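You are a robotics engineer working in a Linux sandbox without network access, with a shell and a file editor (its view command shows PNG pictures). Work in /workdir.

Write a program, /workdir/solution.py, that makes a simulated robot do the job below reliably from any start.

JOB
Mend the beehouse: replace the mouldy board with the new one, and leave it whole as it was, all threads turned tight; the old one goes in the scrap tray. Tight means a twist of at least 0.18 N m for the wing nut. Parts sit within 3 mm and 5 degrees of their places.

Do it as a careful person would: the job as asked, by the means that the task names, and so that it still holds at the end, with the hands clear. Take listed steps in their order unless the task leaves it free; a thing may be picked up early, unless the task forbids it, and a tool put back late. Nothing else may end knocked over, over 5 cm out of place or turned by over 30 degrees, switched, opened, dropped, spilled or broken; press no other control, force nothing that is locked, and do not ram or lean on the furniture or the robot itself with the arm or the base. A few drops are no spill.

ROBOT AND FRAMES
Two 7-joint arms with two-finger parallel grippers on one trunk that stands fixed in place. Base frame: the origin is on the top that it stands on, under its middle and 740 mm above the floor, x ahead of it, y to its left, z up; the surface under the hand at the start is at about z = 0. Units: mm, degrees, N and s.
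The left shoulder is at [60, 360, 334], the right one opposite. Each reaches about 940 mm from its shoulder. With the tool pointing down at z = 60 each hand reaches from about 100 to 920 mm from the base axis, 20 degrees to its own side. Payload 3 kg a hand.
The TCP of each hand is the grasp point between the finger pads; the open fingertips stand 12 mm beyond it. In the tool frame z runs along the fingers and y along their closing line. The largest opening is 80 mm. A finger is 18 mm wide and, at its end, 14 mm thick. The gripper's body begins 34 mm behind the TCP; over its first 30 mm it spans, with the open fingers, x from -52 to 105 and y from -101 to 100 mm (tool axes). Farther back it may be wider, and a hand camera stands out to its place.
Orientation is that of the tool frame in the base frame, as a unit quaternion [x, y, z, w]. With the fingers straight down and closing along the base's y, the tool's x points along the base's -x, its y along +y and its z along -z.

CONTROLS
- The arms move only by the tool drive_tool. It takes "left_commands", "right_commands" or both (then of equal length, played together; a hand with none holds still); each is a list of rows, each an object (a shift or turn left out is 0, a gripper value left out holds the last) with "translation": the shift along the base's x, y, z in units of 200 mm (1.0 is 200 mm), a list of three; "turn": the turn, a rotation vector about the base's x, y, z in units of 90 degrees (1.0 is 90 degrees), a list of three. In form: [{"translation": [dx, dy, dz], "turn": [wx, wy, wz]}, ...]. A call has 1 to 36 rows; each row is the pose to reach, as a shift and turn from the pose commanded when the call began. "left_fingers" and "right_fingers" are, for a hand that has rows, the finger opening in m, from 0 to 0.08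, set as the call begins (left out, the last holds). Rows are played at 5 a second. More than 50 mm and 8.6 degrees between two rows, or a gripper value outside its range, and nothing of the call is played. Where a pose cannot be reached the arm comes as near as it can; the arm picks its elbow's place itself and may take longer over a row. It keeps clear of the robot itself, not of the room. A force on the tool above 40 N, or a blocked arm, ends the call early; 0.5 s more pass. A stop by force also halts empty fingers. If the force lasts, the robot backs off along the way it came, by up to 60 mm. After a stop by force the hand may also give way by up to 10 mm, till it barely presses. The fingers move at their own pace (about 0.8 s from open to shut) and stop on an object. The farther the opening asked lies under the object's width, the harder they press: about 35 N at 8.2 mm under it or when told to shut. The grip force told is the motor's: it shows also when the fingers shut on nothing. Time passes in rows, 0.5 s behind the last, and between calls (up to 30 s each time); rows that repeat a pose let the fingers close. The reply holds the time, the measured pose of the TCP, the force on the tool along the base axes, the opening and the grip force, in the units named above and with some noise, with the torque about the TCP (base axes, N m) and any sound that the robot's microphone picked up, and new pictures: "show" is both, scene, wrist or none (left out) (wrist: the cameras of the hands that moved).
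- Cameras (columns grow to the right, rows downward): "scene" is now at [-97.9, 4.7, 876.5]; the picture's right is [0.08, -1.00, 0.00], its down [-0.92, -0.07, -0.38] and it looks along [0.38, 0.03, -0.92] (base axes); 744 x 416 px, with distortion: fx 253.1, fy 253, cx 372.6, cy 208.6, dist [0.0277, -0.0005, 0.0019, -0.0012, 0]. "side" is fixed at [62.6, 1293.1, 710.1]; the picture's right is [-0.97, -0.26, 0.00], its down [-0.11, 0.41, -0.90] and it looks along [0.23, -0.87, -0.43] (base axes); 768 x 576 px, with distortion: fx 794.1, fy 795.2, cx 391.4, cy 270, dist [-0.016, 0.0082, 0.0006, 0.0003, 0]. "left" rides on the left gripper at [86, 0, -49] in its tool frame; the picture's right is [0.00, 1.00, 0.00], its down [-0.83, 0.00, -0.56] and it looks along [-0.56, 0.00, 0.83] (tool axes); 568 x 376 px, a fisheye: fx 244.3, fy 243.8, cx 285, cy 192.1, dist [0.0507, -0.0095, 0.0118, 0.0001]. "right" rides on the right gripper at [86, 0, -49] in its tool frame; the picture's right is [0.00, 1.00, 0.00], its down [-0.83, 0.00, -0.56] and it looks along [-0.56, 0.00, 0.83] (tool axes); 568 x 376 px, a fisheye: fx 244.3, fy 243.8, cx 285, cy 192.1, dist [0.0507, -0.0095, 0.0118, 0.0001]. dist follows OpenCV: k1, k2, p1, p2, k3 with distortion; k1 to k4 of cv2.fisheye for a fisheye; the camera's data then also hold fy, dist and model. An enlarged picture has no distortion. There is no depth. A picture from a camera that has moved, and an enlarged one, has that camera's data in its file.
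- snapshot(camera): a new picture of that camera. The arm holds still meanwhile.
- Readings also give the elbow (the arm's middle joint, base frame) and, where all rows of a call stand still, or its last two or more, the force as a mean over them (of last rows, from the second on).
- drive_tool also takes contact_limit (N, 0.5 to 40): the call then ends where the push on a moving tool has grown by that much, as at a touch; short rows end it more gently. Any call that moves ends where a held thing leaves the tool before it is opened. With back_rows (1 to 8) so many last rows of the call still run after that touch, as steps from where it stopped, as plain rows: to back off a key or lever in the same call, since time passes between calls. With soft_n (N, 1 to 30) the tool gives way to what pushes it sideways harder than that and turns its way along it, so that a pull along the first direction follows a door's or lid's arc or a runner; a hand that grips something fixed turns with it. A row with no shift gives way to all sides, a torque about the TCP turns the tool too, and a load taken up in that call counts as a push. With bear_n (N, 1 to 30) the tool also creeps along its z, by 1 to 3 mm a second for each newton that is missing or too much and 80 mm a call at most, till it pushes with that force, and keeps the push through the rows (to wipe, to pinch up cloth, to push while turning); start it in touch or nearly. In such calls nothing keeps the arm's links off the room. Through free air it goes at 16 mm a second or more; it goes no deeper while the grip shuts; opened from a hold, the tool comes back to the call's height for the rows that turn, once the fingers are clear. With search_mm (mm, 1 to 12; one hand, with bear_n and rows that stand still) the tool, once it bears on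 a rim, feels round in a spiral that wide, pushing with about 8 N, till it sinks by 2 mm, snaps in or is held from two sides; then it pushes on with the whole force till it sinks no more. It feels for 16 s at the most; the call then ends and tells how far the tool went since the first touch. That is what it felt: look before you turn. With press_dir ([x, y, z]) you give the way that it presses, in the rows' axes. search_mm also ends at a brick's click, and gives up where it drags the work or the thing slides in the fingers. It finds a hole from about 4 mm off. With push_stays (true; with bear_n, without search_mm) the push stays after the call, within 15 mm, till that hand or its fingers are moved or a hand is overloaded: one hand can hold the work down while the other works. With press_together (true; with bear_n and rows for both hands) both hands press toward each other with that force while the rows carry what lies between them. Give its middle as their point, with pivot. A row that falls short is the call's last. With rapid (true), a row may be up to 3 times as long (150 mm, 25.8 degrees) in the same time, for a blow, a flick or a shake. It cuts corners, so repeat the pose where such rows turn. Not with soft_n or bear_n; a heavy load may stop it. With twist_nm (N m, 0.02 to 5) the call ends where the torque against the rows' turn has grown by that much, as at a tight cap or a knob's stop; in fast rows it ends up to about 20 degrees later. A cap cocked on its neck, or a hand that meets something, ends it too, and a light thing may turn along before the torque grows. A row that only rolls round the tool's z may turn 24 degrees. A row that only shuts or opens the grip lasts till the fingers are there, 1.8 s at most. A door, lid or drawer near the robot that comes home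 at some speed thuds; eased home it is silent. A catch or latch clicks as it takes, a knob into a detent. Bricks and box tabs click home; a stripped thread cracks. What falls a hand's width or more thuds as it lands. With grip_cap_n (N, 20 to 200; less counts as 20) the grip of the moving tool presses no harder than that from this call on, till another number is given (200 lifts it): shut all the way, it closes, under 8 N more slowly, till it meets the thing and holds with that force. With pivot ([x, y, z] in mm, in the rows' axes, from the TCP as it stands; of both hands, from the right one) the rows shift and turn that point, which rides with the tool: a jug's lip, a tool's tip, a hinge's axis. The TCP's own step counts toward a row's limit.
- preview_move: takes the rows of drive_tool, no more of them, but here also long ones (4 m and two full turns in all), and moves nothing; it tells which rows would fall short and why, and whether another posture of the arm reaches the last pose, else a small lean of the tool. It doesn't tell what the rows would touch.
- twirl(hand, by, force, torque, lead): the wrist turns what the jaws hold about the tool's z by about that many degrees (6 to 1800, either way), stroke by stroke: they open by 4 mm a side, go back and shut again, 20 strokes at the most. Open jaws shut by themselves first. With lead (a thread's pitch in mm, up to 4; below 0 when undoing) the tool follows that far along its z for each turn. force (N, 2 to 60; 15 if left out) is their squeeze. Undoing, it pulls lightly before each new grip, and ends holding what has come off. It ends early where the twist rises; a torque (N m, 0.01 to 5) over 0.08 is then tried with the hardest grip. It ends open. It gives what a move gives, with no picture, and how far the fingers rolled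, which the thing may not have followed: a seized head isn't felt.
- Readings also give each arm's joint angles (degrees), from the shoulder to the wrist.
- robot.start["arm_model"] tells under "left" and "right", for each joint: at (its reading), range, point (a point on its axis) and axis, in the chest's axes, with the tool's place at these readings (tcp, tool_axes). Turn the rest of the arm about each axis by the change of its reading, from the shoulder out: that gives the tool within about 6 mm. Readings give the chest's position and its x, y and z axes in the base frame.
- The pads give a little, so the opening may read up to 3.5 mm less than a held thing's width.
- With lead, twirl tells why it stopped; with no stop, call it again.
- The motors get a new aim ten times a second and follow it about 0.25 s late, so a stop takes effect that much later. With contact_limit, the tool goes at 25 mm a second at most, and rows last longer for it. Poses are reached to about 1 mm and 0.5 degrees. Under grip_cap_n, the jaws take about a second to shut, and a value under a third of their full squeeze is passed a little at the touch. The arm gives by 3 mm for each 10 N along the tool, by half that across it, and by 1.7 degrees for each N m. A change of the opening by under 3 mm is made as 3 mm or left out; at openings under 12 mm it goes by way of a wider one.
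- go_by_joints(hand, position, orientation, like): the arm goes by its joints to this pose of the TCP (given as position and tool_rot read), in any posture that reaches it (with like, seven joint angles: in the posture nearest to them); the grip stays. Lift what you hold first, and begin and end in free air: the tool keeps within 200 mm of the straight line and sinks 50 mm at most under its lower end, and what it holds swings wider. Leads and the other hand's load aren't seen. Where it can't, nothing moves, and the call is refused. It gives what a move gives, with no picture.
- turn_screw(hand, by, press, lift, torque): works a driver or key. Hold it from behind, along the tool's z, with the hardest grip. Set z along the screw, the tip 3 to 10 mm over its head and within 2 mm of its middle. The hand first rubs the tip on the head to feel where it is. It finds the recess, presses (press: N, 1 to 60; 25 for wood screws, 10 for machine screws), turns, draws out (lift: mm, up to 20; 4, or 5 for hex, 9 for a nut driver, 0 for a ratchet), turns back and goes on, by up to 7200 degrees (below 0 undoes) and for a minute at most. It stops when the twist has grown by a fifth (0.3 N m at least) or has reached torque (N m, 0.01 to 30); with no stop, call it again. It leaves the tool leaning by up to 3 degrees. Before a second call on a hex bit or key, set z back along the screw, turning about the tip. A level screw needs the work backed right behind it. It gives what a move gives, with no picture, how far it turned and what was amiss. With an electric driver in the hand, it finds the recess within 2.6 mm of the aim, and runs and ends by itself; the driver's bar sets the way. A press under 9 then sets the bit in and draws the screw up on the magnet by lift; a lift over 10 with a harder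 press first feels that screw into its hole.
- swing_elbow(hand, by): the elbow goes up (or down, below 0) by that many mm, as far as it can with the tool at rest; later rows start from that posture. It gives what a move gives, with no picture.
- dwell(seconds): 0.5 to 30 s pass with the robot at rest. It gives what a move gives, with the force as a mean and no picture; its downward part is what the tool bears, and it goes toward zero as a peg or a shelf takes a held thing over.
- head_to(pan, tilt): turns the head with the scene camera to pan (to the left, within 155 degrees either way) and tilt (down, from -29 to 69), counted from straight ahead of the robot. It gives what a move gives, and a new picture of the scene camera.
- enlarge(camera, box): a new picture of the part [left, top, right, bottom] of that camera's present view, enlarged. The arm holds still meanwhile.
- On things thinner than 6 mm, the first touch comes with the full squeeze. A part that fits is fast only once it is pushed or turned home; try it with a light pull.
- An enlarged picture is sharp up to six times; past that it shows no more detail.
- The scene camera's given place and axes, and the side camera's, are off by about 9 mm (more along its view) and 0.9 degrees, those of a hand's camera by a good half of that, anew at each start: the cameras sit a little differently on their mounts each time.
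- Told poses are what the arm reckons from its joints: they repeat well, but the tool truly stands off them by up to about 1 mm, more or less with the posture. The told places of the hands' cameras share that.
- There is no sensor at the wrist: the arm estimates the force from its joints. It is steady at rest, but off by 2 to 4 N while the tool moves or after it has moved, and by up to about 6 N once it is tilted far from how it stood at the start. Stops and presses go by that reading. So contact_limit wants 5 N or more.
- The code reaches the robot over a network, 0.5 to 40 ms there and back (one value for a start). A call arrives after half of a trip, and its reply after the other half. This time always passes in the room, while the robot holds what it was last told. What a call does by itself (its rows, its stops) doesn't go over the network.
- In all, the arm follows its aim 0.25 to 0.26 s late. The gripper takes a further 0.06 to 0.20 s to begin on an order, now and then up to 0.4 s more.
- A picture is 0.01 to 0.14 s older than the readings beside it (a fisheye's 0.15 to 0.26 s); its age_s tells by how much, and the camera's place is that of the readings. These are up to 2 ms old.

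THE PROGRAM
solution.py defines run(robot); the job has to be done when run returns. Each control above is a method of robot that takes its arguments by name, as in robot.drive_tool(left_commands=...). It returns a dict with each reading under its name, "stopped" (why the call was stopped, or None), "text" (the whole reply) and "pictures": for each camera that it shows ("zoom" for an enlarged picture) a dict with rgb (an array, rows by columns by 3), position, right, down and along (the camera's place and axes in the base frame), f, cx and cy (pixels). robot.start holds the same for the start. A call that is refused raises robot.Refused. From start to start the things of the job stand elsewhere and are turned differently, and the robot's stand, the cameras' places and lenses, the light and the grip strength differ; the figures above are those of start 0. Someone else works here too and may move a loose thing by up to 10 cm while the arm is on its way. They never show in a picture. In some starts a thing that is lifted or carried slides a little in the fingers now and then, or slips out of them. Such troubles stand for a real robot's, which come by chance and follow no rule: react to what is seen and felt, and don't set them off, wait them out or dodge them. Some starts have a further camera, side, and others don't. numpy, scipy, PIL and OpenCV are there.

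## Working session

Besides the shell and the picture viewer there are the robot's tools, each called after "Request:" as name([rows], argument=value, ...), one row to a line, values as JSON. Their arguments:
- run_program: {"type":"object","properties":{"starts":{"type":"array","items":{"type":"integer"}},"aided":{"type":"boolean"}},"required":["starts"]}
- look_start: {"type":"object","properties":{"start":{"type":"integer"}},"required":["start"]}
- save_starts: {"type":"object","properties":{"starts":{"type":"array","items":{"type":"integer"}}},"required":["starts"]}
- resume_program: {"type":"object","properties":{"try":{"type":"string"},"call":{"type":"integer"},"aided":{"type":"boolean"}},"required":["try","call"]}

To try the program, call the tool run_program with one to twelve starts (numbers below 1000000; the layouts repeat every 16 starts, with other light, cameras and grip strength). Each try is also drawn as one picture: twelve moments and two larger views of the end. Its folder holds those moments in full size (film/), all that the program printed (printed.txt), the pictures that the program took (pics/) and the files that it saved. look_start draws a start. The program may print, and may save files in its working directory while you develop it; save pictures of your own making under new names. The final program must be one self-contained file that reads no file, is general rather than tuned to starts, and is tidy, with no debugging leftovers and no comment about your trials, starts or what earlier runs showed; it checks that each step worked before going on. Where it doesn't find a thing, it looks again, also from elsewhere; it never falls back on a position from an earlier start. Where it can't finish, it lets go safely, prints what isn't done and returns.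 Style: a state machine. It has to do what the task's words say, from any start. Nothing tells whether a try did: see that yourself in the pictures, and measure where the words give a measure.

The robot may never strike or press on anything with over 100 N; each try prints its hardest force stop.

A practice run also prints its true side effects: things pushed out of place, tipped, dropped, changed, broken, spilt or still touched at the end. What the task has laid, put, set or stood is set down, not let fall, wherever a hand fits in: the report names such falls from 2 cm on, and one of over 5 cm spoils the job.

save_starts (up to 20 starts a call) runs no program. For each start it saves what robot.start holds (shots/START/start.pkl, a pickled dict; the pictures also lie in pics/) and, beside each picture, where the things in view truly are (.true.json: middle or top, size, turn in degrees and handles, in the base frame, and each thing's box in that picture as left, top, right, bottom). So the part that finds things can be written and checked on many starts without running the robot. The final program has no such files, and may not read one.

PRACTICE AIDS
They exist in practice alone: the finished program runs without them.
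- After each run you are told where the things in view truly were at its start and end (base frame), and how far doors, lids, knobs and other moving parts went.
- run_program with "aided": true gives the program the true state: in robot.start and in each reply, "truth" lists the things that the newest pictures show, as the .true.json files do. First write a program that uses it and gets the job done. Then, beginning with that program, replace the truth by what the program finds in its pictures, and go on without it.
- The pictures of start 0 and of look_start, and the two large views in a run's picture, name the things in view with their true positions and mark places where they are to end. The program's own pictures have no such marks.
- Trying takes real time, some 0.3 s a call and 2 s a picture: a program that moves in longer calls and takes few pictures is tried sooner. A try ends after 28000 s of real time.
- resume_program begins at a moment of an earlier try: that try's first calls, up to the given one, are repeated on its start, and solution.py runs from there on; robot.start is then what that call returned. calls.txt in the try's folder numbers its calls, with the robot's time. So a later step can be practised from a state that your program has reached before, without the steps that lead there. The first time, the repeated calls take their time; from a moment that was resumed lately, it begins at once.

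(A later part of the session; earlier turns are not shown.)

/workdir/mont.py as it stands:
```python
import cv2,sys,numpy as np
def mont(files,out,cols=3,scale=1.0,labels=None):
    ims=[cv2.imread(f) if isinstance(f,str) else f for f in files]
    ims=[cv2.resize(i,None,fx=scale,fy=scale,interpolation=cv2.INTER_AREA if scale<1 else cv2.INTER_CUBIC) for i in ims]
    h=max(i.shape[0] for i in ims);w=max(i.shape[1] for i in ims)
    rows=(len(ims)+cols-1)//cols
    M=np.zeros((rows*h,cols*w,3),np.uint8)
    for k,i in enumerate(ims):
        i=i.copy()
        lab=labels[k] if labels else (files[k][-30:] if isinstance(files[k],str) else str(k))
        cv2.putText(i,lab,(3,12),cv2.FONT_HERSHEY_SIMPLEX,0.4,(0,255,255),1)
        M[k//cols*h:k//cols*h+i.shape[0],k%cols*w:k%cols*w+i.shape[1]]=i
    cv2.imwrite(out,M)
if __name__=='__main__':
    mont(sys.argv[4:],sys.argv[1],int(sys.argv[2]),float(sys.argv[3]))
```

```bash
cd /workdir && sed -n '1650,1932p' solution.py; sed -n 1,25p solution.py
```

```text
class Winder:
    """Turns a wing nut on its rod in strokes of the right wrist. The pads hold its hub, with the wings between them."""

    def __init__(self, hands, nut):
        self.arm, self.bench, self.nut = hands.right, hands.bench, nut
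        hands.seize(self.arm, nut)

    @property
    def height(self):
        return self.nut.offset[2, 3]

    def roll(self, angle, rise, gap):
        arm, count = self.arm, int(np.ceil(abs(angle) / 23))
        rows = [raised(arm.aim @ flat(yaw=-angle * share), rise * share) for share in np.arange(1, count + 1) / count]
        arm.play([arm.aim] * (gap is not None) + rows + rows[-1:] * (count == 1), gap)

    def turn(self, angle):
        """One stroke by up to this angle, anticlockwise above 0; with a new grip first if the wrist needs it."""
        way, grip_anew = np.sign(angle), None
        if 92 - way * self.arm.roll(self.arm.aim) < min(abs(angle), 30):
            self.roll(-180 * way, 0, OPENINGS[NUT])
            grip_anew = 0
        angle = way * min(abs(angle), 92 - way * self.arm.roll(self.arm.aim), 180)
        self.roll(angle, PITCH * angle / 360, grip_anew)
        self.nut.offset = raised(self.nut.offset @ flat(yaw=angle), PITCH * angle / 360)
        if abs(self.arm.gap - self.arm.width) > 4:
            raise Mishap(f'the fingers have lost the {self.nut.name}', self.nut)

    def turn_to(self, height):
        while abs(height - self.height) > .02:
            self.turn(360 * (height - self.height) / PITCH)

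    def is_fast(self):
        """Whether the nut withstands a light pull."""
        arm = self.arm
        start, level = arm.aim, arm.pose[2, 3]
        arm.move(raised(start, 2.5), settle=1)
        fast = arm.pose[2, 3] - level < 1.4
        if fast:
            arm.move(start, settle=0)
        return fast

    def undo(self):
        self.turn_to(max(self.height, NUT_START - .5))
        while self.is_fast():
            if self.height > NUT_START + 3:
                raise Mishap(f'the {self.nut.name} does not come off')
            self.turn(180)

    def start(self):
        """Presses the nut lightly on the rod and turns it. If the thread does not take, turns back and says False."""
        arm = self.arm
        arm.move(raised(arm.aim, -1), settle=0)
        self.turn_to(self.height - 1.5 * PITCH)
        arm.move(raised(arm.aim, 1), settle=0)
        if self.is_fast():
            return True
        arm.move(raised(arm.aim, -2.5), settle=0)
        self.turn_to(self.height + 2 * PITCH)
        return False

    def house_turn(self):
        """Looks how far the house has turned clockwise with the nut since the last look."""
        house, view = self.bench.house, self.arm.look()
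        before, rod = house.pose, frame(self.nut.pose[:3, 3])
        for turn in (0, -8):
            house.set(rod @ flat(yaw=turn) @ inv(rod) @ before)
            if self.bench.track(view, house, 4):
                return wrap(heading(before) - heading(house.pose))
        house.set(before)
        return 0

    def tighten(self):
        """Runs the nut down, then turns it in small steps until it stands fast. Returns the twist that it then bears.

        The twist is felt only roughly; the sure sign is that the whole house begins to turn with the nut.
        """
        arm = self.arm
        idle, twists, turns = [arm.twist], [0], []
        while self.height > NUT_SEAT + 1.05 * PITCH:
            self.turn(360 * (NUT_SEAT + PITCH - self.height) / PITCH)
            idle.append(arm.twist)
        self.house_turn()
        while self.height > NUT_SEAT - 3 * PITCH:
            self.turn(-5 if np.mean(twists[-4:]) > .1 else -10)
            twists.append(arm.twist - np.mean(idle))
            turns.append(self.house_turn())
            if twists[-1] > .7 or sum(turns[-2:]) > 2:
                self.nut.offset = at_height(self.nut.offset, NUT_SEAT)
                return np.mean(twists[-2:])
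        raise Mishap(f'the {self.nut.name} does not get tight', self.nut)


# ---------------------------------------------------------------- the job


class Job:
    """The state machine. Each state does one step, checks it, and returns the next state."""

    PATIENCE = 14

    def __init__(self, robot):
        self.bench = Bench()
        self.hands = Hands(robot, self.bench)
        self.failures = Mishap, robot.Refused, ValueError, cv2.error  # the last two: a picture shows too little
        self.origin = None
        self.aside, self.tight, self.lost = [], [], []
        self.state, self.interrupted, self.mishaps = self.survey, None, 0

    def run(self):
        while self.state:
            try:
                self.state = self.state()
            except self.failures as mishap:
                print('Mishap:', mishap)
                self.mishaps += 1
                self.note_lost(getattr(mishap, 'lost', None))
                if self.state != self.recover:
                    self.interrupted = self.state
                self.state = self.recover if self.mishaps <= self.PATIENCE else self.give_up

    def note_lost(self, thing):
        if thing and thing not in self.lost:
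            self.lost.append(thing)

    def survey(self):
        hands, bench = self.hands, self.bench
        view = hands.find(bench.house)
        if not bench.spot(view, bench.leaflet):
            with suppress(Mishap):
                hands.find(bench.leaflet)
        for thing in (bench.tray, bench.new):
            if not bench.spot(view, thing):
                hands.find(thing)
        bench.note_bare(view)
        hands.view_house()
        self.origin = bench.house.pose
        return self.fetch

    def fetch(self):
        """Plans where the parts will lie, and brings the new board to the right hand if it can be gripped as yet."""
        hands, bench = self.hands, self.bench
        parts = [bench.roof, bench.boards[-1], bench.boards[-2], *bench.nuts]
        if not hands.plan_grip(hands.right, bench.new)[1]:
            hands.reserve([bench.new] + parts)
            hands.relay(bench.new)
        hands.reserve(parts)
        return self.unscrew

    def unscrew(self):
        hands = self.hands
        nut = next((nut for nut in self.bench.nuts if nut.carrier is self.bench.house), None)
        if not nut:
            return self.unstack
        Winder(hands, nut).undo()
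        hands.lift(hands.right, nut)
        hands.park(hands.right)
        return self.unscrew

    def unstack(self):
        hands, bench, part = self.hands, self.bench, self.bench.top()
        if part is bench.house:
            print('No board is mouldy.')
            return self.restack
        if part.shape is BOARD and not part.colours:
            bench.examine(hands.view_house(), part)
        if part is bench.mouldy:
            bench.new.home = part.home
            self.aside.append(bench.new)
            return self.scrap
        if part not in self.aside:
            self.aside.append(part)
        hands.take(hands.right, part)
        hands.park(hands.right)
        return self.unstack

    def scrap(self):
        hands, bench, board = self.hands, self.bench, self.bench.mouldy
        hands.ready(board)
        if not bench.is_scrapped(board):
            hands.take(hands.right, board)
            if not hands.discard(hands.right):
                raise Mishap('the right hand cannot get at the scrap tray', bench.tray)
            return self.scrap
        if bench.top().shape is BOARD and not bench.top().colours:
            bench.examine(hands.view_house(), bench.top())
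        return self.tidy

    def tidy(self):
        """While the house is low, lays anew what has come to lie too near to it or to something else."""
        bench = self.bench
        for part in self.aside + bench.nuts:
            if part is not bench.new and part.carrier is None and not bench.lies_well(part):
                self.hands.relay(part)
        return self.restack

    def restack(self):
        part = next((part for part in reversed(self.aside) if not self.bench.in_place(part)), None)
        if not part:
            return self.fasten
        self.mount(part)
        return self.restack

    def mount(self, part):
        self.hands.ready(part)
        self.hands.take(self.hands.right, part)
        if not self.hands.thread():
            raise Mishap(f'the {part.name} does not go on the rods as it is held')

    def fasten(self):
        hands = self.hands
        nut = next((nut for nut in self.bench.nuts if nut not in self.tight), None)
        if not nut:
            return self.square
        if nut.carrier is not self.bench.house:
            self.mount(nut)
        winder = Winder(hands, nut)
        if winder.height > NUT_START - PITCH and not winder.start():
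            hands.lift(hands.right, nut)
            raise Mishap(f'the thread of the {nut.name} does not take')
        twist = winder.tighten()
        hands.let_go(hands.right, nut, HOVER)
        print(f'The {nut.name} bears {twist:.2f} N m.')
        if twist < TIGHT:
            raise Mishap(f'the house turns before the {nut.name} is tight')
        self.tight.append(nut)
        return self.fasten

    def square(self):
        """Takes the house by its ridge and puts it back, if tightening has shifted it."""
        hands, arm, house = self.hands, self.hands.right, self.bench.house
        for _ in range(3):
            hands.view_house()
            if close(house.pose, self.origin, 1.2, 1) or apart(house.pose, self.origin) > 25:
                break
            hands.seize(arm, self.bench.roof)
            goal = self.origin @ inv(house.pose) @ arm.aim
            arm.move(raised(arm.aim, 11), raised(goal, 11), pace=2, turn=2)
            arm.feel(raised(goal, -3), 8)
            house.set(self.origin)
            hands.let_go(arm, self.bench.roof, CRUISE - 20 - arm.aim[2, 3])
        return self.inspect

    def inspect(self):
        hands, bench = self.hands, self.bench
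        if bench.mouldy:
            hands.find(bench.mouldy)
            if not bench.is_scrapped(bench.mouldy):
                return self.scrap
        hands.use(hands.right)
        hands.travel(hands.right, hands.right.rest)
        print('Done.')

    def recover(self):
        """Frees the hands, finds again what was lost, and goes back to the state that was interrupted."""
        hands, bench = self.hands, self.bench
        if hands.working:
            self.note_lost(hands.clear(hands.working))
        while self.lost:
            thing = self.lost[0]
            if thing.shape in HOLDS and thing.offset is not None:
                hands.trace(thing)
            else:
                hands.find(thing)
            self.lost.pop(0)
        return self.interrupted

    def give_up(self):
        bench = self.bench
        self.hands.withdraw()
        undone = [f'the {part.name} is not in its place' for part in self.aside if not bench.in_place(part)]
        undone += [f'the {nut.name} is not known to be tight' for nut in bench.nuts if nut not in self.tight]
        if not bench.mouldy:
            undone.append('the mouldy board is not replaced')
        elif not bench.is_scrapped(bench.mouldy):
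            undone.append('the mouldy board is not in the tray')
        print('Not done:', '; '.join(undone) or 'the last check')


def run(robot):
    Job(robot).run()
"""Mends the beehouse: the mouldy board goes in the scrap tray and the new one takes its place.

The hand cameras find each thing by its colour and then fit a model of its edges. The right hand unscrews the wing
nuts, lays the roof and the upper boards aside, swaps the board, builds the house up again and tightens the nuts.
The left hand passes over what the right one cannot reach. `Job` is the state machine; when a step fails its check,
the hands are freed, whatever got away is found and laid ready again, and the step is taken anew.
"""

from contextlib import suppress
from functools import cache, partial
from itertools import islice

import cv2
import numpy as np
from scipy.optimize import minimize
from scipy.spatial import cKDTree
from scipy.spatial.transform import Rotation

# ---------------------------------------------------------------- geometry
# Poses are 4 x 4 matrices; lengths are in mm and angles in degrees.

inv = np.linalg.inv
norm = np.linalg.norm
```

```bash
cd /workdir && sed -n '160,330p' solution.py; cat off.py; cat runs/041_start96/pics/495_right.json
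```

```text
# ---------------------------------------------------------------- pictures

CAMERA = frame((86, 0, -49), (0, -34.2, 0)) @ flat(yaw=90)
DIRECTIONS, NO_TONE = 12, ((0, 0, 0), (0, 0, 1))


class View:
    """One picture of a hand camera, with the pose of the tool and of the camera.

    Its tints are log red/green, log blue/green and log brightness. They are counted from `tone`, which holds the
    tints of the bench top in the shade and in the light: the brighter a pixel, the more the second one counts.
    """

    def __init__(self, picture, place, gap, mount, tone):
        self.picture, self.gap = picture, gap
        axes = np.stack([picture['right'], picture['down'], picture['along']], 1)
        self.tool = frame(place)
        self.tool[:3, :3] = Rotation.from_matrix(axes @ CAMERA[:3, :3].T).as_matrix()
        self.camera = self.tool @ mount
        self.eye = self.camera[:3, 3]
        rgb = picture['rgb'].astype(np.float32) / 255
        self.image = cv2.GaussianBlur(np.sqrt(rgb + .02), (0, 0), .7)
        soft = cv2.GaussianBlur(rgb, (0, 0), 1.0)
        self.logs = np.log(soft + .05) - .8 * np.log(1 - .6 * soft ** 3)  # undoes the camera's tone curve
        red, green, blue = np.moveaxis(self.logs, -1, 0)
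        shade, light = np.float32(tone)
        self.tints = np.stack([red - green, blue - green, self.logs.max(-1)], -1) - shade
        self.tints[..., :2] -= np.clip(self.tints[..., 2:] / (light - shade)[2], 0, 1) * (light - shade)[:2]
        self.ridges = {}

    def pixels(self, points, camera=None):
        camera = self.camera if camera is None else camera
        p = self.picture
        x, y, z = np.moveaxis((points - camera[:3, 3]) @ camera[:3, :3], -1, 0)
        if p.get('model') == 'fisheye':
            radius = np.hypot(x, y) + 1e-9
            angle = np.minimum(np.arctan2(radius, z), 1.6)
            scale = angle * np.polyval([*p['dist'][3::-1], 1], angle * angle) / radius
        else:
            scale = 1 / np.maximum(z, 1e-3)
        return np.stack([p['cx'] + p['f'] * scale * x, p['cy'] + p.get('fy', p['f']) * scale * y], -1)

    def frames(self, uv):
        """Which pixels lie inside the picture and its lens circle."""
        height, width = self.image.shape[:2]
        inside = (uv > 3).all(-1) & (uv < (width - 4, height - 4)).all(-1)
        if self.picture.get('model') == 'fisheye':
            inside &= norm(uv - (self.picture['cx'], self.picture['cy']), axis=-1) < 272
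        return inside

    def sees(self, points, blocks):
        return self.frames(self.pixels(points)) & ~hidden(blocks, self.eye, points)

    def covered(self, blocks):
        """Which pixels the boxes take up."""
        mask = np.zeros(self.image.shape[:2], np.uint8)
        for middle, half in blocks:
            uv = self.pixels(carry(middle, grid(*[steps(1, .5)] * 3) * (half + 3)))
            if self.frames(uv).any():
                cv2.fillConvexPoly(mask, cv2.convexHull(uv.round().astype(np.int32)), 1)
        return mask > 0

    def sample(self, image, uv):
        """Values of `image` (rows, columns, ...) at the nearest pixels."""
        rows, columns = (np.clip(uv[..., 1 - axis] + .5, 0, image.shape[axis] - 1).astype(int) for axis in (0, 1))
        return image[rows, columns]

    def normals(self, edges, camera=None):
        uv = self.pixels(edges[:, :3], camera)
        along = self.pixels(edges[:, :3] + .1 * edges[:, 3:], camera) - uv
        return uv, along[:, ::-1] * (1, -1) / (norm(along, axis=1)[:, None] + 1e-9)

    def edge_map(self, blur):
        """How clearly there is an edge across each of a few directions, 0 to 1, per pixel."""
        if blur not in self.ridges:
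            dx, dy = (cv2.Scharr(self.image, -1, *order, scale=1 / 16) for order in ((1, 0), (0, 1)))
            angles = np.arange(DIRECTIONS) * np.pi / DIRECTIONS
            ways = np.float32([np.cos(angles), np.sin(angles)]).T
            slope = np.stack([norm(dx * c + dy * s, axis=2) for c, s in ways], -1)
            slope = np.maximum(slope - np.roll(slope, DIRECTIONS // 2, -1) - .006, 0)
            self.ridges[blur] = cv2.GaussianBlur(slope / (slope + .05), (0, 0), blur)
        return self.ridges[blur]

    def support(self, edges, shifts, blur, camera=None):
        """Mean edge strength under the model, for each shift of it."""
        normal = self.normals(edges, camera)[1]
        way = np.round(np.arctan2(normal[:, 1], normal[:, 0]) * DIRECTIONS / np.pi).astype(int) % DIRECTIONS
        strength = self.edge_map(blur)
        uv = self.pixels(edges[:, :3] + shifts[:, None], camera)
        uv = np.clip(uv + .5, 0, (strength.shape[1] - 1, strength.shape[0] - 1)).astype(int)
        return strength[uv[..., 1], uv[..., 0], way].mean(1)

    def nearest_edges(self, edges, reach, camera=None):
        """For each model point the best picture edge within `reach` pixels: place, normal and weight."""
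        uv, normal = self.normals(edges, camera)
        offsets = steps(reach + 1, .5)
        spots = (uv[:, None, None] + offsets[:, None, None] * normal[:, None, None]
                 + steps(1.5, 1.5)[:, None] * (normal[:, ::-1] * (-1, 1))[:, None, None])
        spots = spots.astype(np.float32).reshape(len(uv), -1, 2)
        profile = cv2.remap(self.image, spots, None, cv2.INTER_CUBIC, borderMode=cv2.BORDER_REPLICATE)
        profile = profile.reshape(len(uv), -1, 3, 3).mean(2)
        slope = norm(profile[:, 2:] - profile[:, :-2], axis=2)
        before, here, after, offsets = slope[:, :-2], slope[:, 1:-1], slope[:, 2:], offsets[2:-2]
        merit = np.sqrt(here) * ((here >= before) & (here > after)) * np.exp(-.7 * (offsets / reach) ** 2)
        best = np.arange(len(uv)), merit.argmax(1)
        bend = np.minimum(before[best] - 2 * here[best] + after[best], -1e-9)
        offset = offsets[best[1]] + np.clip(.25 * (before[best] - after[best]) / bend, -.5, .5)
        weight = (merit[best] > 0) * self.frames(uv) * np.clip((here[best] - .008) / .03, 0, 1)
        return uv + offset[:, None] * normal, normal, weight


def fit_edges(model, spread, reaches):
    """Fits parameters, each with a prior `spread` about zero, to the picture edges.

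    model(x) lists (view, camera pose, edges). Returns x and the share of edge points that were met.
    """
    x = np.zeros(len(spread))
    prior = np.diag(1 / np.square(spread, dtype=float))
    for reach in reaches:
        found = [view.nearest_edges(edges, reach, camera) for view, camera, edges in model(x)]
        weight = np.concatenate([f[2] for f in found])

        def misses(y):
            return np.concatenate([((view.pixels(edges[:, :3], camera) - uv) * normal).sum(1)
                                   for (view, camera, edges), (uv, normal, _) in zip(model(y), found)])

        miss = misses(x)
        slopes = np.stack([(misses(x + .01 * e) - miss) / .01 for e in np.eye(len(x))], 1)
        for tolerance in (reach / 2, reach / 3, reach / 4):
            trust = weight / (1 + (miss / tolerance) ** 2)
            step = -np.linalg.solve(slopes.T * trust @ slopes + prior, slopes.T @ (trust * miss) + prior @ x)
            x, miss = x + step, miss + slopes @ step
    return x, np.mean((np.abs(miss) < .8) & (weight > .25))


# Edges of one finger (tool axes, y from the pad's face) and of the hand's body, as the hand camera sees them.
FINGER_EDGES = lines([((10.8, 8.1, 6.1), (10.8, 8.1, -6.2)), ((10.6, 13, 6), (10.6, 13.1, -6.3)),
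                      ((10.7, 14.5, -7.4), (12.1, 23.1, -22.3)), ((10.9, 24.9, -24.4), (10.8, 24.9, -31)),
                      ((10, 6.8, -7.3), (-4.5, 6.8, -7.4)), ((-7.3, 7.7, -8.2), (-8.2, 13.1, -17.3)),
                      ((-7.3, 1.4, -6.5), (-7.4, 5.9, -6.5)), ((8, 2.1, 9.8), (8.9, 11, 9.4))], 1.2)
BODY_EDGE = lines([((15.1, -60, -34.9), (15.1, 60, -34.9))], 8)
MOUNT_SPREAD = [6, 6, 6, .4, .4, .4]


def finger_edges(view):
    fingers = mirrored(carried(flat(y=view.gap / 2), FINGER_EDGES), 1)
    return carried(view.tool, np.vstack([fingers, BODY_EDGE]))


def mount_from_fingers(view):
    """Where the camera truly sits on the hand, and the share of finger edges that agree with it."""
    edges, shift = finger_edges(view), np.zeros(3)
    for limit, step, blur in ((15, 1.5, 4), (2, .5, 1.5)):
        shifts = shift + grid(*[steps(limit, step)] * 3)
        shift = shifts[view.support(edges, -shifts @ view.tool[:3, :3].T, blur, view.tool @ CAMERA).argmax()]
    rough = frame(shift) @ CAMERA
    x, share = fit_edges(lambda x: [(view, view.tool @ rough @ nudge(x), edges)], MOUNT_SPREAD, (5, 3, 2, 2))
    return rough @ nudge(x), share


# ---------------------------------------------------------------- things
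# A part's frame lies in the middle of its underside, with x along its length.

ROD_X, ROD_TOP, FOOT_TOP, TRAY_FLOOR = 45, 161, 22, 4


class Shape:
    """Visible edges, solid boxes, and the top face by whose colour the shape is sought."""

import glob,pickle,sys,time
for f in sorted(glob.glob('/workdir/src/[a-h]_*.py')): exec(compile(open(f).read(),f,'exec'))
from mont import mont
np.set_printoptions(precision=2,suppress=True,linewidth=190)
def load(run):
    D=pickle.load(open(f'/workdir/runs/{run}/data.pkl','rb'))
    return D[1] if isinstance(D,tuple) else D
def mk(d,mount=None,tone=None):
    mount=mount if mount is not None else d['mount'] if d.get('mount') is not None else CAMERA
    if tone is None: tone=d.get('tone')
    if np.shape(tone)!=(2,3): tone=NO_TONE
    return View(d['pic'],d['p'],d['gap'],mount,tone)
def tones(D):
    T={}
    for d in D:
        if d['side'] not in T and d['mount'] is not None and d['pic'].get('model')=='fisheye' and d['p'][2]>300: T[d['side']]=bench_tone(mk(d,tone=0))
    for d in D: d['tone']=T.get(d['side'],T['right'])
    return D
def draw(v,E,scale=1,im=None,col=(255,255,0),camera=None):
    if im is None: im=cv2.resize(v.picture['rgb'][...,::-1].copy(),None,fx=scale,fy=scale,interpolation=cv2.INTER_CUBIC)
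    for u in v.pixels(E[:,:3],camera):
        if np.abs(u).max()<3000: cv2.circle(im,(int(((u[0]+.5)*scale-.5)*16),int(((u[1]+.5)*scale-.5)*16)),12,col,-1,cv2.LINE_AA,4)
    return im
def ortho(v,pose,hx,hy,res=.25,tick=10):
    g=grid(steps(hy,res)[::-1],steps(hx,res))[:,::-1]; n=len(steps(hy,res))
    uv=v.pixels(carry(pose,np.c_[g,0*g[:,0]])).reshape(n,-1,2).astype(np.float32)
    im=cv2.remap(v.picture['rgb'][...,::-1].copy(),uv,None,cv2.INTER_CUBIC)
    im=(255*(im/255)**.7).astype(np.uint8)
    for x in np.arange(-(hx//tick)*tick,hx,tick):
        for y in np.arange(-(hy//tick)*tick,hy,tick):
            cv2.drawMarker(im,(round((x+hx)/res),round((hy-y)/res)),(255,255,0) if x and y else (0,0,255),cv2.MARKER_CROSS,3)
    return im
sh=lambda n:NUT if 'nut' in n else ROOF if n=='roof' else FOOT if n=='beehouse' else TRAY if 'tray' in n else BOARD if 'board' in n else LEAFLET if 'leaf' in n else TRUNK
TN={'board 6':'orange','board 5':'green','roof':'nest roof','board 4':'mouldy','board 3':'red','beehouse':'slate','near wing nut':'wing','far wing nut':'wing'}
def okay(d,n,tol=3):
    W=dict(d['world'])
    if n not in W: return False
    t=[t for t in d['truth'] or [] if t['name'].startswith(TN.get(n,n))]
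    return any(norm(np.array(q.get('centre',q.get('top'))[:2])-W[n][:2,3])<tol for q in t)
class FakeRobot:
    def preview_move(s,**k): return {'text':''}
    class Refused(Exception): pass
    def go_by_joints(s,**k): raise s.Refused()
def job(run,call):
    G=globals()
    class U(pickle.Unpickler):
        def persistent_load(s,k): return FakeRobot() if k=='robot' else G[k]
        def find_class(s,m,n): return FakeRobot.Refused if 'Refused' in n else super().find_class(m,n)
    J=U(open(f'/workdir/runs/{run}/job_{call}.pkl','rb')).load()
    if not hasattr(J.bench,'mouldy'):
        J.bench.mouldy=J.mouldy
        if J.mouldy: J.mouldy.colours=J.mouldy.colours[:2]
    return J,J.bench,J.hands
P=lambda p:f'({p[0,3]:.0f},{p[1,3]:.0f},{p[2,3]:.0f} y{heading(p):.0f} t{np.degrees(np.arccos(np.clip(abs(p[2,2]),0,1))):.0f})'
def world(d):
    """A Bench as logged with this view."""
    b=Bench(); W=dict(d['world']); C={'board 6':[(.52,-.41,0)],'board 5':[(-.68,-.35,0)],'board 3':[(.72,.02,0)]}
    for t in [b.leaflet,b.tray,b.house,b.new,b.roof]+b.boards+b.nuts:
        if t.name in W: t.set(W[t.name]); t.colours=C.get(t.name,t.colours)
    for t in [b.new,b.roof]+b.boards+b.nuts:
        if t.offset is not None and b.house.offset is not None and apart(t.pose,b.house.pose)<50 and t.pose[2,3]<160: t.set(t.pose,b.house)
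    return b
def truebench(d):
    b=Bench(); T=d['truth']
    g=lambda k:[t for t in T if t['name'].startswith(k) and 'centre' in t]
    def put(th,k):
        if g(k): t=g(k)[0]; th.set(flat(*t['centre'][:2],0,wrap(t['yaw']+90,360 if th.shape is BOARD else 180)))
    put(b.house,'slate'); put(b.tray,'scrap'); put(b.new,'new'); put(b.leaflet,'leaf')
    if b.leaflet.offset is None:
        W=dict(d['world'])
    return b
{"position": [532.9, -245.3, 108.0], "right": [0.317, 0.9484, -0.0002], "down": [0.7868, -0.2629, 0.5583], "along": [0.5295, -0.1772, -0.8296], "f": 244.3, "cx": 285.0, "cy": 192.1, "fy": 243.8, "dist": [0.0507, -0.0095, 0.0118, 0.0001], "model": "fisheye", "age_s": 0.196}
```

```bash
cd /workdir && sed -n '328,768p' solution.py
```

```text
class Shape:
    """Visible edges, solid boxes, and the top face by whose colour the shape is sought."""

    def __init__(self, half, height, edges, blocks, face=None, border=8, upright=(), fingers=0):
        self.half, self.height, self.blocks, self.upright = half, height, blocks, upright
        self.fixed_edges, self.middle, self.radius = edges, np.array([0, 0, height / 2]), norm([*half, height / 2])
        self.face, x, y = face or (flat(z=height), *half)
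        self.inside = carry(self.face, grid(np.linspace(-.92, .92, 9) * x, np.linspace(-.88, .88, 5) * y, [0]))
        self.outside = carry(self.face, outline(x + border, y + border, 0, (x + y + 2 * border) / 10)[:, :3])
        self.claim = np.vstack([outline(*half, 0, 12)[:, :3], self.inside[::2] * (1, 1, 0),
                                grid(steps(20, 10), (-fingers, fingers), [0])])
        pitch = 5 + min(max(half), 200) / 25
        self.skin = np.vstack([carry(middle, grid(*[np.linspace(-h, h, int(h / pitch) + 2) for h in size]))
                               for middle, size in blocks])

    def edges(self, eye):
        return np.vstack([self.fixed_edges] + [flanks(*cylinder, eye) for cylinder in self.upright])


def board_shape():
    """Four grooves run from the open end at -x to an end wall at +x."""
    sides = [((-75, y, 16), (67.5, y, 16)) for y in (7.3, 14.8, 18.2, 25.7)]
    ends = [((-75, a, 16), (-75, b, 16)) for a, b in ((0, 7.3), (14.8, 18.2), (25.7, 29))]
    ends += [((67.5, a, 16), (67.5, b, 16)) for a, b in ((7.3, 14.8), (18.2, 25.7))] + [((75, 0, 16), (75, 29, 16))]
    half = np.vstack([lines(sides, 12), lines([((-75, 29, 16), (75, 29, 16))], 6), lines(ends, 2)])
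    holes = [circle(x, 0, z, 3.6, 16) for x in (-ROD_X, ROD_X) for z in (0, 16)]
    edges = [mirrored(half, 1), outline(75, 29, 0, 10), *holes]
    return Shape((75, 29), 16, np.vstack(edges), [block(75, 29, (0, 16))], fingers=48)


def roof_shape():
    quarter = np.vstack([lines([((0, 12, 30), (88, 12, 30)), ((0, 46, 4), (88, 46, 4))], 6),
                         lines([((88, 0, 30), (88, 12, 30)), ((88, 16, 16.7), (88, 46, 4))], 3)])
    edges = [mirrored(mirrored(quarter, 0), 1), mirrored(circle(ROD_X, 0, 30, 3.6, 16), 0)]
    blocks = [block(88, 46, (0, 4)), block(88, 28, (0, 11)), block(88, 12, (0, 30))]
    return Shape((88, 46), 30, np.vstack(edges), blocks, (flat(z=8), 88, 46), 10)


def nut_shape():
    profile = [(4.7, 10.4), (12, 20), (18, 20), (18, 10.5)]
    wing = [((a, 2, b), (c, 2, d)) for (a, b), (c, d) in zip(profile, profile[1:])]
    wing = np.vstack([mirrored(lines(wing, 2), 1), lines([((x, -2, 20), (x, 2, 20)) for x in (12, 18)], 1.3)])
    rim = circle(0, 0, 10.4, 7.4, 28)
    edges = [mirrored(wing, 0), rim[np.abs(rim[:, 1]) > 2.5], circle(0, 0, 10.4, 2.75, 16)]
    blocks = [block(6.6, 3.7, (0, 10), flat(yaw=yaw)) for yaw in (0, 60, 120)]
    for side in (flat(), flat(yaw=180)):
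        slant = side @ frame(turn=(0, 37.7, 0))
        blocks += [block((12, 18), 2, (10.5, 20), side), block((-2.6, 7.6), 2, (8, 20), slant)]
    return Shape((18, 7.5), 20, np.vstack(edges), blocks, (flat(z=11), 12, 4), 16, [(0, 7.4, 2, 9)], 36)


def foot_shape():
    rods = (-ROD_X, ROD_X)
    edges = [outline(95, 54.7, FOOT_TOP, 5, 3)] + [circle(x, 0, ROD_TOP, 1.5, 8) for x in rods]
    blocks = [block(95, 55, (0, FOOT_TOP))] + [block((x - 2, x + 2), 2, (FOOT_TOP, ROD_TOP)) for x in rods]
    return Shape((95, 55), FOOT_TOP, np.vstack(edges), blocks, upright=[(x, 3, 127, 157) for x in rods])


def tray_shape():
    walls = [block((s * 100, s * 104), 59, (0, 28)) for s in (1, -1)]
    walls += [block(104, (s * 55, s * 59), (0, 28)) for s in (1, -1)]
    return Shape((104, 59), 28, outline(104, 59, 28, 5, 14), walls + [block(100, 55, (0, TRAY_FLOOR))],
                 (flat(z=24), 104, 59), 10)


def leaflet_shape():
    """A sheet that leans back towards +x, on its stand."""
    sheet = frame((-21, 0, 135), (0, -60.3, 0))
    blocks = [block(151, 211, (-4, 0), sheet), block((30, 97), 210, (0, 60)), block((30, 60), 210, (0, 200))]
    return Shape((97, 210), 265, carried(sheet, outline(151, 211, 0, 10)), blocks, (sheet, 151, 211), 14)


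def trunk_shape():
    """The foot of the robot's pole and the bases of its arms."""
    bases = [block(x, y, (0, z), flat(y=side)) for side in (360, -360)
             for x, y, z in (((0, 132), 45, 140), ((-90, 116), 86, 140), ((-90, 80), 95, 20))]
    return Shape((200, 455), 140, None, bases + [block(45, 45, (0, 300))])


BOARD, ROOF, NUT, FOOT = board_shape(), roof_shape(), nut_shape(), foot_shape()
TRAY, LEAFLET, TRUNK = tray_shape(), leaflet_shape(), trunk_shape()
OVERTURNED = frame((0, 0, BOARD.height), (180, 0, 0))

# Tints. The third number tells whether a thing is dark or bright, where that matters.
YELLOW, BRASS, TERRACOTTA = (.05, -.72, 0), (.12, -.62, 0), (.3, -.11, 0)
BLACK, WHITE = (-.22, .14, -1), (-.22, .13, 1)


class Thing:
    """A thing and what carries it: the bench (None), another thing or an arm."""

    def __init__(self, name, shape, *colours, home=None):
        self.name, self.shape, self.colours, self.home = name, shape, list(colours), home
        self.carrier = self.offset = None

    @property
    def pose(self):
        return self.offset if self.carrier is None else self.carrier.pose @ self.offset

    def set(self, pose, carrier=None):
        self.carrier, self.offset = carrier, pose if carrier is None else inv(carrier.pose) @ pose

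    def blocks(self):
        return moved(self.pose, self.shape.blocks)

    def skin(self):
        return carry(self.pose, self.shape.skin)

    def bottom(self):
        return self.skin()[:, 2].min()

    def edges(self, eye):
        return carried(self.pose, self.shape.edges(carry(inv(self.pose), eye)))


def bench_tone(view):
    """The tints that the wooden bench top has in this view, in the shade and in the light."""
    uv = view.pixels(grid(steps(270, 15) + 400, steps(390, 15), [0]))
    tints = view.sample(view.tints, uv[view.frames(uv)])
    wood = tints[tints[:, 0] > np.quantile(tints[:, 0], .6) - .12]
    lit = wood[:, 2] > np.quantile(wood[:, 2], (.1, .9)).mean()
    return np.median(wood[~lit], 0), np.median(wood[lit], 0)


def likeness(tints, colours):
    """0 to 1 for each tint: how well it matches one of the colours."""
    best = np.zeros(tints.shape[:-1], np.float32)
    for *hue, light in colours:
        size = norm(hue)
        along, across = (tints[..., :2] @ axis for axis in np.float32([hue, (-hue[1], hue[0])] / size))
        match = np.clip((along / size - .35) / .3, 0, 1) * np.exp(-(across / (.08 + .27 * np.abs(along))) ** 4)
        if light:
            match *= np.clip((tints[..., 2] - .5) * light * 4 + .5, 0, 1)
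        best = np.maximum(best, match)
    return best


def seek(view, match, shape, places, blocks, yaws=None):
    """The pose, at one of the places, where the shape's top face best covers the matching pixels; and its score."""
    middles = places + (0, 0, shape.face[2, 3])
    places = places[view.sample(cv2.blur(match, (5, 5)), view.pixels(middles)) > .3]
    places = places[view.sees(places + (0, 0, shape.face[2, 3]), blocks)]
    best = None, 0
    for yaw in np.arange(-90, 90, 5) if yaws is None else yaws:
        if len(places):
            uv = [view.pixels(carry(flat(yaw=yaw), ring) + places[:, None]) for ring in (shape.inside, shape.outside)]
            inside, outside = ((view.sample(match, u) * view.frames(u)).mean(1) for u in uv)
            score = inside - outside
            if score.max() > best[1]:
                best = flat(*places[score.argmax()], yaw), score.max()
    return best


def align(view, edges, pose, reach, swing, blocks):
    """The slide and turn on the level, about `pose`, that lays the edges on the picture's; and the share met."""
    edges = edges[view.sees(edges[:, :3], blocks)]
    if len(edges) < 25:
        return np.eye(4), 0
    centre = frame(pose[:3, 3])
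    local = carried(inv(centre), edges)
    pitch = norm(edges[:, :3] - view.eye, axis=1).min() / view.picture['f']
    step = max(1.6 * pitch, reach / 9)
    shifts = grid(steps(step * np.ceil(reach / step), step), steps(step * np.ceil(reach / step), step), [0])
    turn = np.degrees(1.5 * step / norm(local[:, :2], axis=1).max())
    yaws = steps(turn * np.ceil(swing / turn), turn)
    scores = np.array([view.support(carried(centre @ flat(yaw=yaw), local), shifts, 1.0) for yaw in yaws])
    row, column = np.unravel_index(scores.argmax(), scores.shape)
    start = centre @ flat(*shifts[column], yaws[row])
    x, share = fit_edges(lambda x: [(view, view.camera, carried(start @ flat(*x), local))], (3, 3, .7, 5), (3, 2, 2))
    return start @ flat(x[0], x[1], 0, x[3]) @ inv(centre), share


def lengthwise(view, edges, pose, blocks):
    """The slide along the pose's x at which the edges find most support in the picture."""
    edges, slides = edges[view.sees(edges[:, :3], blocks)], steps(105, 1)
    return slides[view.support(edges, np.outer(slides, pose[:3, 0]), 1.0).argmax()] if len(edges) else 0


@cache
def hand_blocks(gap):
    """The gripper, its camera and its flange, in tool axes."""
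    fingers = [block(10, np.sort(s * (gap / 2 + np.array(y))), z)
               for s in (1, -1) for y, z in (((0, 14), (-8, 12)), ((6, 21), (-18, -8)), ((4, 25), (-34, -18)))]
    body = [block(18, 101, (-50, -34)), block(26, 103, (-100, -50)), block((-52, -26), 17, (-84, -44))]
    camera = [block((66, 106), 24, (-70, -34)), block((55, 90), 14, (-95, -66)), block((26, 60), 14, (-110, -82))]
    return fingers + body + camera + [block(46, 46, (-170, -100))]


def own_blocks(view):
    """What of the hand stands in its camera's way."""
    return moved(view.tool, hand_blocks(view.gap)[:8])


def fit_in_hand(view, shape, pose, reach):
    """The pose of a held part that may have slid or tipped between the pads; and the share of edges met."""
    def edges_at(placed):
        edges = carried(placed, shape.edges(carry(inv(placed), view.eye)))
        return edges[view.sees(edges[:, :3], own_blocks(view) + moved(placed, shape.blocks))]

    best = pose, -1
    shifts = grid(steps(reach, .75), [0], steps(reach, .75)) @ view.tool[:3, :3].T
    for tip in steps(reach, 1):
        tipped = view.tool @ frame(turn=(0, tip, 0)) @ inv(view.tool) @ pose
        edges = edges_at(tipped)
        if len(edges) >= 20:
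            scores = view.support(edges, shifts, 1.5)
            if scores.max() > best[1]:
                best = frame(shifts[scores.argmax()]) @ tipped, scores.max()
    if best[1] < 0:
        return pose, 0
    local = carried(inv(view.tool), edges_at(best[0]))
    x, share = fit_edges(lambda x: [(view, view.camera, carried(view.tool @ nudge(x), local))],
                         (2, .5, 2, .2, 2, .2), (4, 3, 2))
    return view.tool @ nudge(x) @ inv(view.tool) @ best[0], share


class Silhouette:
    """What a view shows round a place: rays from the eye, and for each how well it has the colour sought."""

    def __init__(self, view, match, known, centre, radius, blocks):
        plane = steps(radius, radius / 20)
        facing = Rotation.align_vectors([centre - view.eye], [(0, 0, 1)])[0].as_rotvec(degrees=True)
        rays = carry(frame(centre - view.eye, facing), grid(plane, plane, [0]))
        uv = view.pixels(view.eye + rays)
        shown = view.sample(match, uv)
        tells = view.frames(uv) & ~view.sample(known, uv) & ((shown > .5) | view.sees(view.eye + .9 * rays, blocks))
        self.eye, self.points, self.shown = view.eye, view.eye + 2 * rays[tells], shown[tells]
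        self.blind = view.eye + 2 * rays[~tells]

    def overlap(self, blocks):
        """The intersection and the union of the boxes' outline with the colour."""
        covered = hidden(blocks, self.eye, self.points)
        return self.shown[covered].sum(), np.maximum(self.shown, covered).sum()

    def evidence(self, blocks):
        """The share of the boxes' whole outline that is seen to have the colour."""
        whole = hidden(blocks, self.eye, np.vstack([self.points, self.blind])).sum()
        return self.overlap(blocks)[0] / max(whole, 1)


def fit_outline(silhouettes, shape, starts, freedom):
    """The pose, near one of the starts, in which the shape best fills the silhouettes; and the share that it fills."""
    def placed(x, start):
        centre = carry(start, shape.middle)
        return frame(centre) @ nudge(x) @ frame(-centre) @ start

    def misfit(x, start):
        pose = placed(x, start)
        common, either = np.sum([silhouette.overlap(moved(pose, shape.blocks)) for silhouette in silhouettes], 0)
        return 1 - common / (either + 1e-9) + .01 * (1 - pose[2, 2])

    fits = [(misfit(np.zeros(6), start), start) for start in starts]
    for count, size in ((8, 1), (3, .6), (1, .3)):
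        simplex = size * np.vstack([np.zeros(6), np.diag(freedom)])
        options = {'initial_simplex': simplex, 'maxfev': 130}
        refine = partial(minimize, misfit, simplex[0], method='Nelder-Mead', options=options)
        found = [(refine(args=(start,)), start) for _, start in sorted(fits, key=lambda fit: fit[0])[:count]]
        fits = [(result.fun, placed(result.x, start)) for result, start in found]
    return fits[0][1], 1 - fits[0][0]


def closed_end(view, pose, blocks):
    """Above 0 where the board's end wall lies at its +x end: only at the open end do grooves break the top face."""
    contrast = []
    for end in (-1, 1):
        along = end * np.array([69.5, 71, 72.5])
        groove, rib = (carry(pose, grid(along, across, [16])) for across in ((-22, -11, 11, 22), (-3, -1, 1, 3)))
        seen = view.sees(groove, blocks) & view.sees(rib, blocks)
        if seen.sum() < 5:
            return 0
        groove, rib = (view.sample(view.logs, view.pixels(points[seen])) for points in (groove, rib))
        contrast.append(np.median(norm(groove - rib, axis=1)))
    return contrast[0] - contrast[1]


def ribbing(view, pose, blocks):
    """How often and how much the brightness rises and falls across a board's top face; None if that is not in view."""
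    points = carry(pose, grid(steps(25.5, 1.5), steps(60, 6), [16])[:, [1, 0, 2]]).reshape(-1, 21, 3)
    seen = view.sees(points.reshape(-1, 3), blocks).reshape(-1, 21).all(0)
    if seen.sum() > 6 and carry(inv(pose), view.eye)[2] > 60:
        profile = np.median(view.sample(view.tints, view.pixels(points[:, seen]))[..., 2], axis=1)
        return np.abs(np.diff(profile)).sum() - np.ptp(profile)


def strip(view, pose, blocks, across, shift=0):
    """Pixels along a board's top face, at these distances from its middle; with `shift`, that much further along."""
    points = grid(steps(66, 2), across, [16])
    points = points[np.abs(np.abs(points[:, 0]) - ROD_X) > 10]
    points = points[view.sees(carry(pose, points), blocks)]
    return view.pixels(carry(pose @ flat(shift), points))


# ---------------------------------------------------------------- arms


class Mishap(Exception):
    """A step has gone wrong in a way that a fresh look may mend. `lost` is a thing that has to be found anew."""

    def __init__(self, what, lost=None):
        super().__init__(what)
        self.lost = lost


class Arm:
    """Moves one hand along poses and keeps its readings."""

    NEAR, FAR = 212, 706  # the distances from shoulder to wrist that the elbow can make

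    def __init__(self, robot, side, rest):
        self.robot, self.side, self.rest = robot, side, rest
        self.sign = 1 if side == 'left' else -1
        self.shoulder = np.array([60, 360 * self.sign, 334])
        self.mount, self.tone = CAMERA, NO_TONE
        self.held = self.width = None
        self.read(robot.start)
        self.aim = self.pose

    def read(self, reply):
        keys = 'position', 'tool_rot', 'finger_gap', 'contact_force', 'torque'
        place, turn, self.gap, force, torque = (reply[f'{self.side}_{key}'] for key in keys)
        self.pose = frame(place, Rotation.from_quat(turn).as_rotvec(degrees=True))
        self.load, self.twist = -force[2], torque[2]

    def wrist(self, pose):
        back = carry(pose, (0, 0, -207))
        inward = self.shoulder - back
        inward -= pose[:3, 2] * (inward @ pose[:3, 2])
        return back + 88 * inward / norm(inward)

    def span(self, pose):
        return norm(self.wrist(pose) - self.shoulder)

    def bearing(self, pose):
        return np.degrees(np.arctan2(pose[1, 3] - self.shoulder[1], pose[0, 3] - self.shoulder[0]))

    def roll(self, pose):
        """The tool's heading, counted from the middle of the last joint's range."""
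        return wrap(heading(pose) - self.bearing(pose) + 45 * self.sign)

    def reaches(self, pose, spare=0):
        return self.NEAR + spare <= self.span(pose) <= self.FAR - spare and abs(self.roll(pose)) < 140

    def in_reach(self, pose, spare=4):
        """The pose, leant about the TCP just so far that the arm spans it."""
        across, centre = flat(yaw=self.bearing(pose))[:3, 1], frame(pose[:3, 3])
        for _ in range(45):
            span = self.span(pose)
            if self.NEAR + spare <= span <= self.FAR - spare:
                break
            pose = centre @ frame(turn=across * (1 if span < self.FAR / 2 else -1)) @ inv(centre) @ pose
        return pose

    def drawn_in(self, goal, height, share):
        """A pose this share of the way to the goal, but at an easy distance from the shoulder."""
        bearing, roll = ((1 - share) * angle(self.aim) + share * angle(goal) for angle in (self.bearing, self.roll))
        return flat(*self.shoulder[:2], height, bearing) @ grip(430, 0, 0, roll - 45 * self.sign)

    def blocks(self, pose, gap, laden):
        """The hand and the wrist; if laden, also what the hand holds."""
        wrist = block((-60, 134), 60, (-55, 60), flat(*self.wrist(pose), self.bearing(pose)))
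        blocks = moved(pose, hand_blocks(gap)) + [wrist]
        return blocks + (moved(pose @ self.held.offset, self.held.shape.blocks) if laden and self.held else [])

    def path(self, *poses, pace=45, turn=8):
        """Rows from the present aim through the poses. They go round the shoulder, and the wrist stays in its range."""
        rows, pivot = [], frame(self.shoulder)
        for start, goal in zip((self.aim, *poses), poses):
            swing = wrap(self.bearing(goal) - self.bearing(start))
            yaw = swing + self.roll(goal) - self.roll(start)
            tilt = turn_of(inv(start) @ flat(yaw=-yaw) @ goal)
            a, b = start[:3, 3] - self.shoulder, carry(flat(yaw=-swing), goal[:3, 3] - self.shoulder)
            length = np.hypot(norm(b - a), np.radians(swing) * max(norm(a[:2]), norm(b[:2])))
            count = int(max(1, np.ceil(length / pace), np.ceil(np.hypot(yaw, norm(tilt)) / turn)))
            for share in np.arange(1, count + 1) / count:
                rows.append(flat(yaw=yaw * share) @ start @ frame(turn=tilt * share))
                rows[-1][:3, 3] = carry(pivot @ flat(yaw=swing * share), a + share * (b - a))
        return rows

    def commands(self, rows):
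        commands, last = [], np.zeros(3)
        for row in rows:
            turn = turn_of(row @ inv(self.aim))
            last = min(turn, turn * (1 - 360 / (norm(turn) + 1e-9)), key=lambda way: norm(way - last))
            commands.append({'translation': ((row - self.aim)[:3, 3] / 200).tolist(), 'turn': (last / 90).tolist()})
        return {f'{self.side}_commands': commands}

    def can(self, rows):
        rows = rows[::-(len(rows) // 37 + 1)][::-1]
        return 'fall short' not in self.robot.preview_move(**self.commands(rows))['text']

    def play(self, rows, gap=None, **limits):
        """Plays the rows; False where one of the given limits has ended them."""
        fingers = {} if gap is None else {f'{self.side}_fingers': gap / 1000}
        for first in range(0, len(rows), 36):
            part = rows[first:first + 36]
            reply = self.robot.drive_tool(**self.commands(part), **fingers, **limits)
            self.read(reply)
            stopped = reply['stopped']
            if not stopped and close(self.pose, part[-1], 5, 4):
                self.aim = part[-1]
                continue
            self.aim = self.pose
            if stopped and 'asked' in stopped:
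                return False
            raise Mishap(f'the {self.side} hand was ' + (stopped or 'left short of its aim'))
        return True

    def move(self, *poses, gap=None, settle=2, **pace):
        """Sets the fingers, then goes through the poses and comes to rest."""
        rows = [self.aim] * (gap is not None) + self.path(*poses, **pace)
        self.play(rows + rows[-1:] * settle, gap)

    def feel(self, goal, force):
        """Goes slowly to the goal or to a touch, and creeps at the last. Returns how far the goal still is."""
        rows = self.path(goal, pace=1.5)
        self.play(rows[-7::-3][::-1] + rows[-6:], contact_limit=force)
        return differ(self.aim, goal)[0]

    def raise_elbow(self):
        """Brings an elbow that has swung aside back to where it leaves the arm most freedom."""
        with suppress(self.robot.Refused):
            self.read(self.robot.swing_elbow(hand=self.side, by=300))
            self.aim = self.pose

    def fold(self, joints):
        """Takes the posture nearest to these joint angles at the place of rest, if there is a way to it."""
        turn = Rotation.from_matrix(self.rest[:3, :3]).as_quat()
        with suppress(self.robot.Refused):
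            self.read(self.robot.go_by_joints(hand=self.side, position=self.rest[:3, 3].tolist(),
                                              orientation=turn.tolist(), like=joints))
            self.aim = self.pose

    def look(self, box=None):
        """A picture from the hand at rest. The next move starts from where the hand truly is."""
        reply = self.robot.enlarge(camera=self.side, box=box) if box else self.robot.snapshot(camera=self.side)
        picture = next(iter(reply['pictures'].values()))
        view = View(picture, self.pose[:3, 3], self.gap, self.mount, self.tone)
        self.pose = self.aim = view.tool
        return view
```

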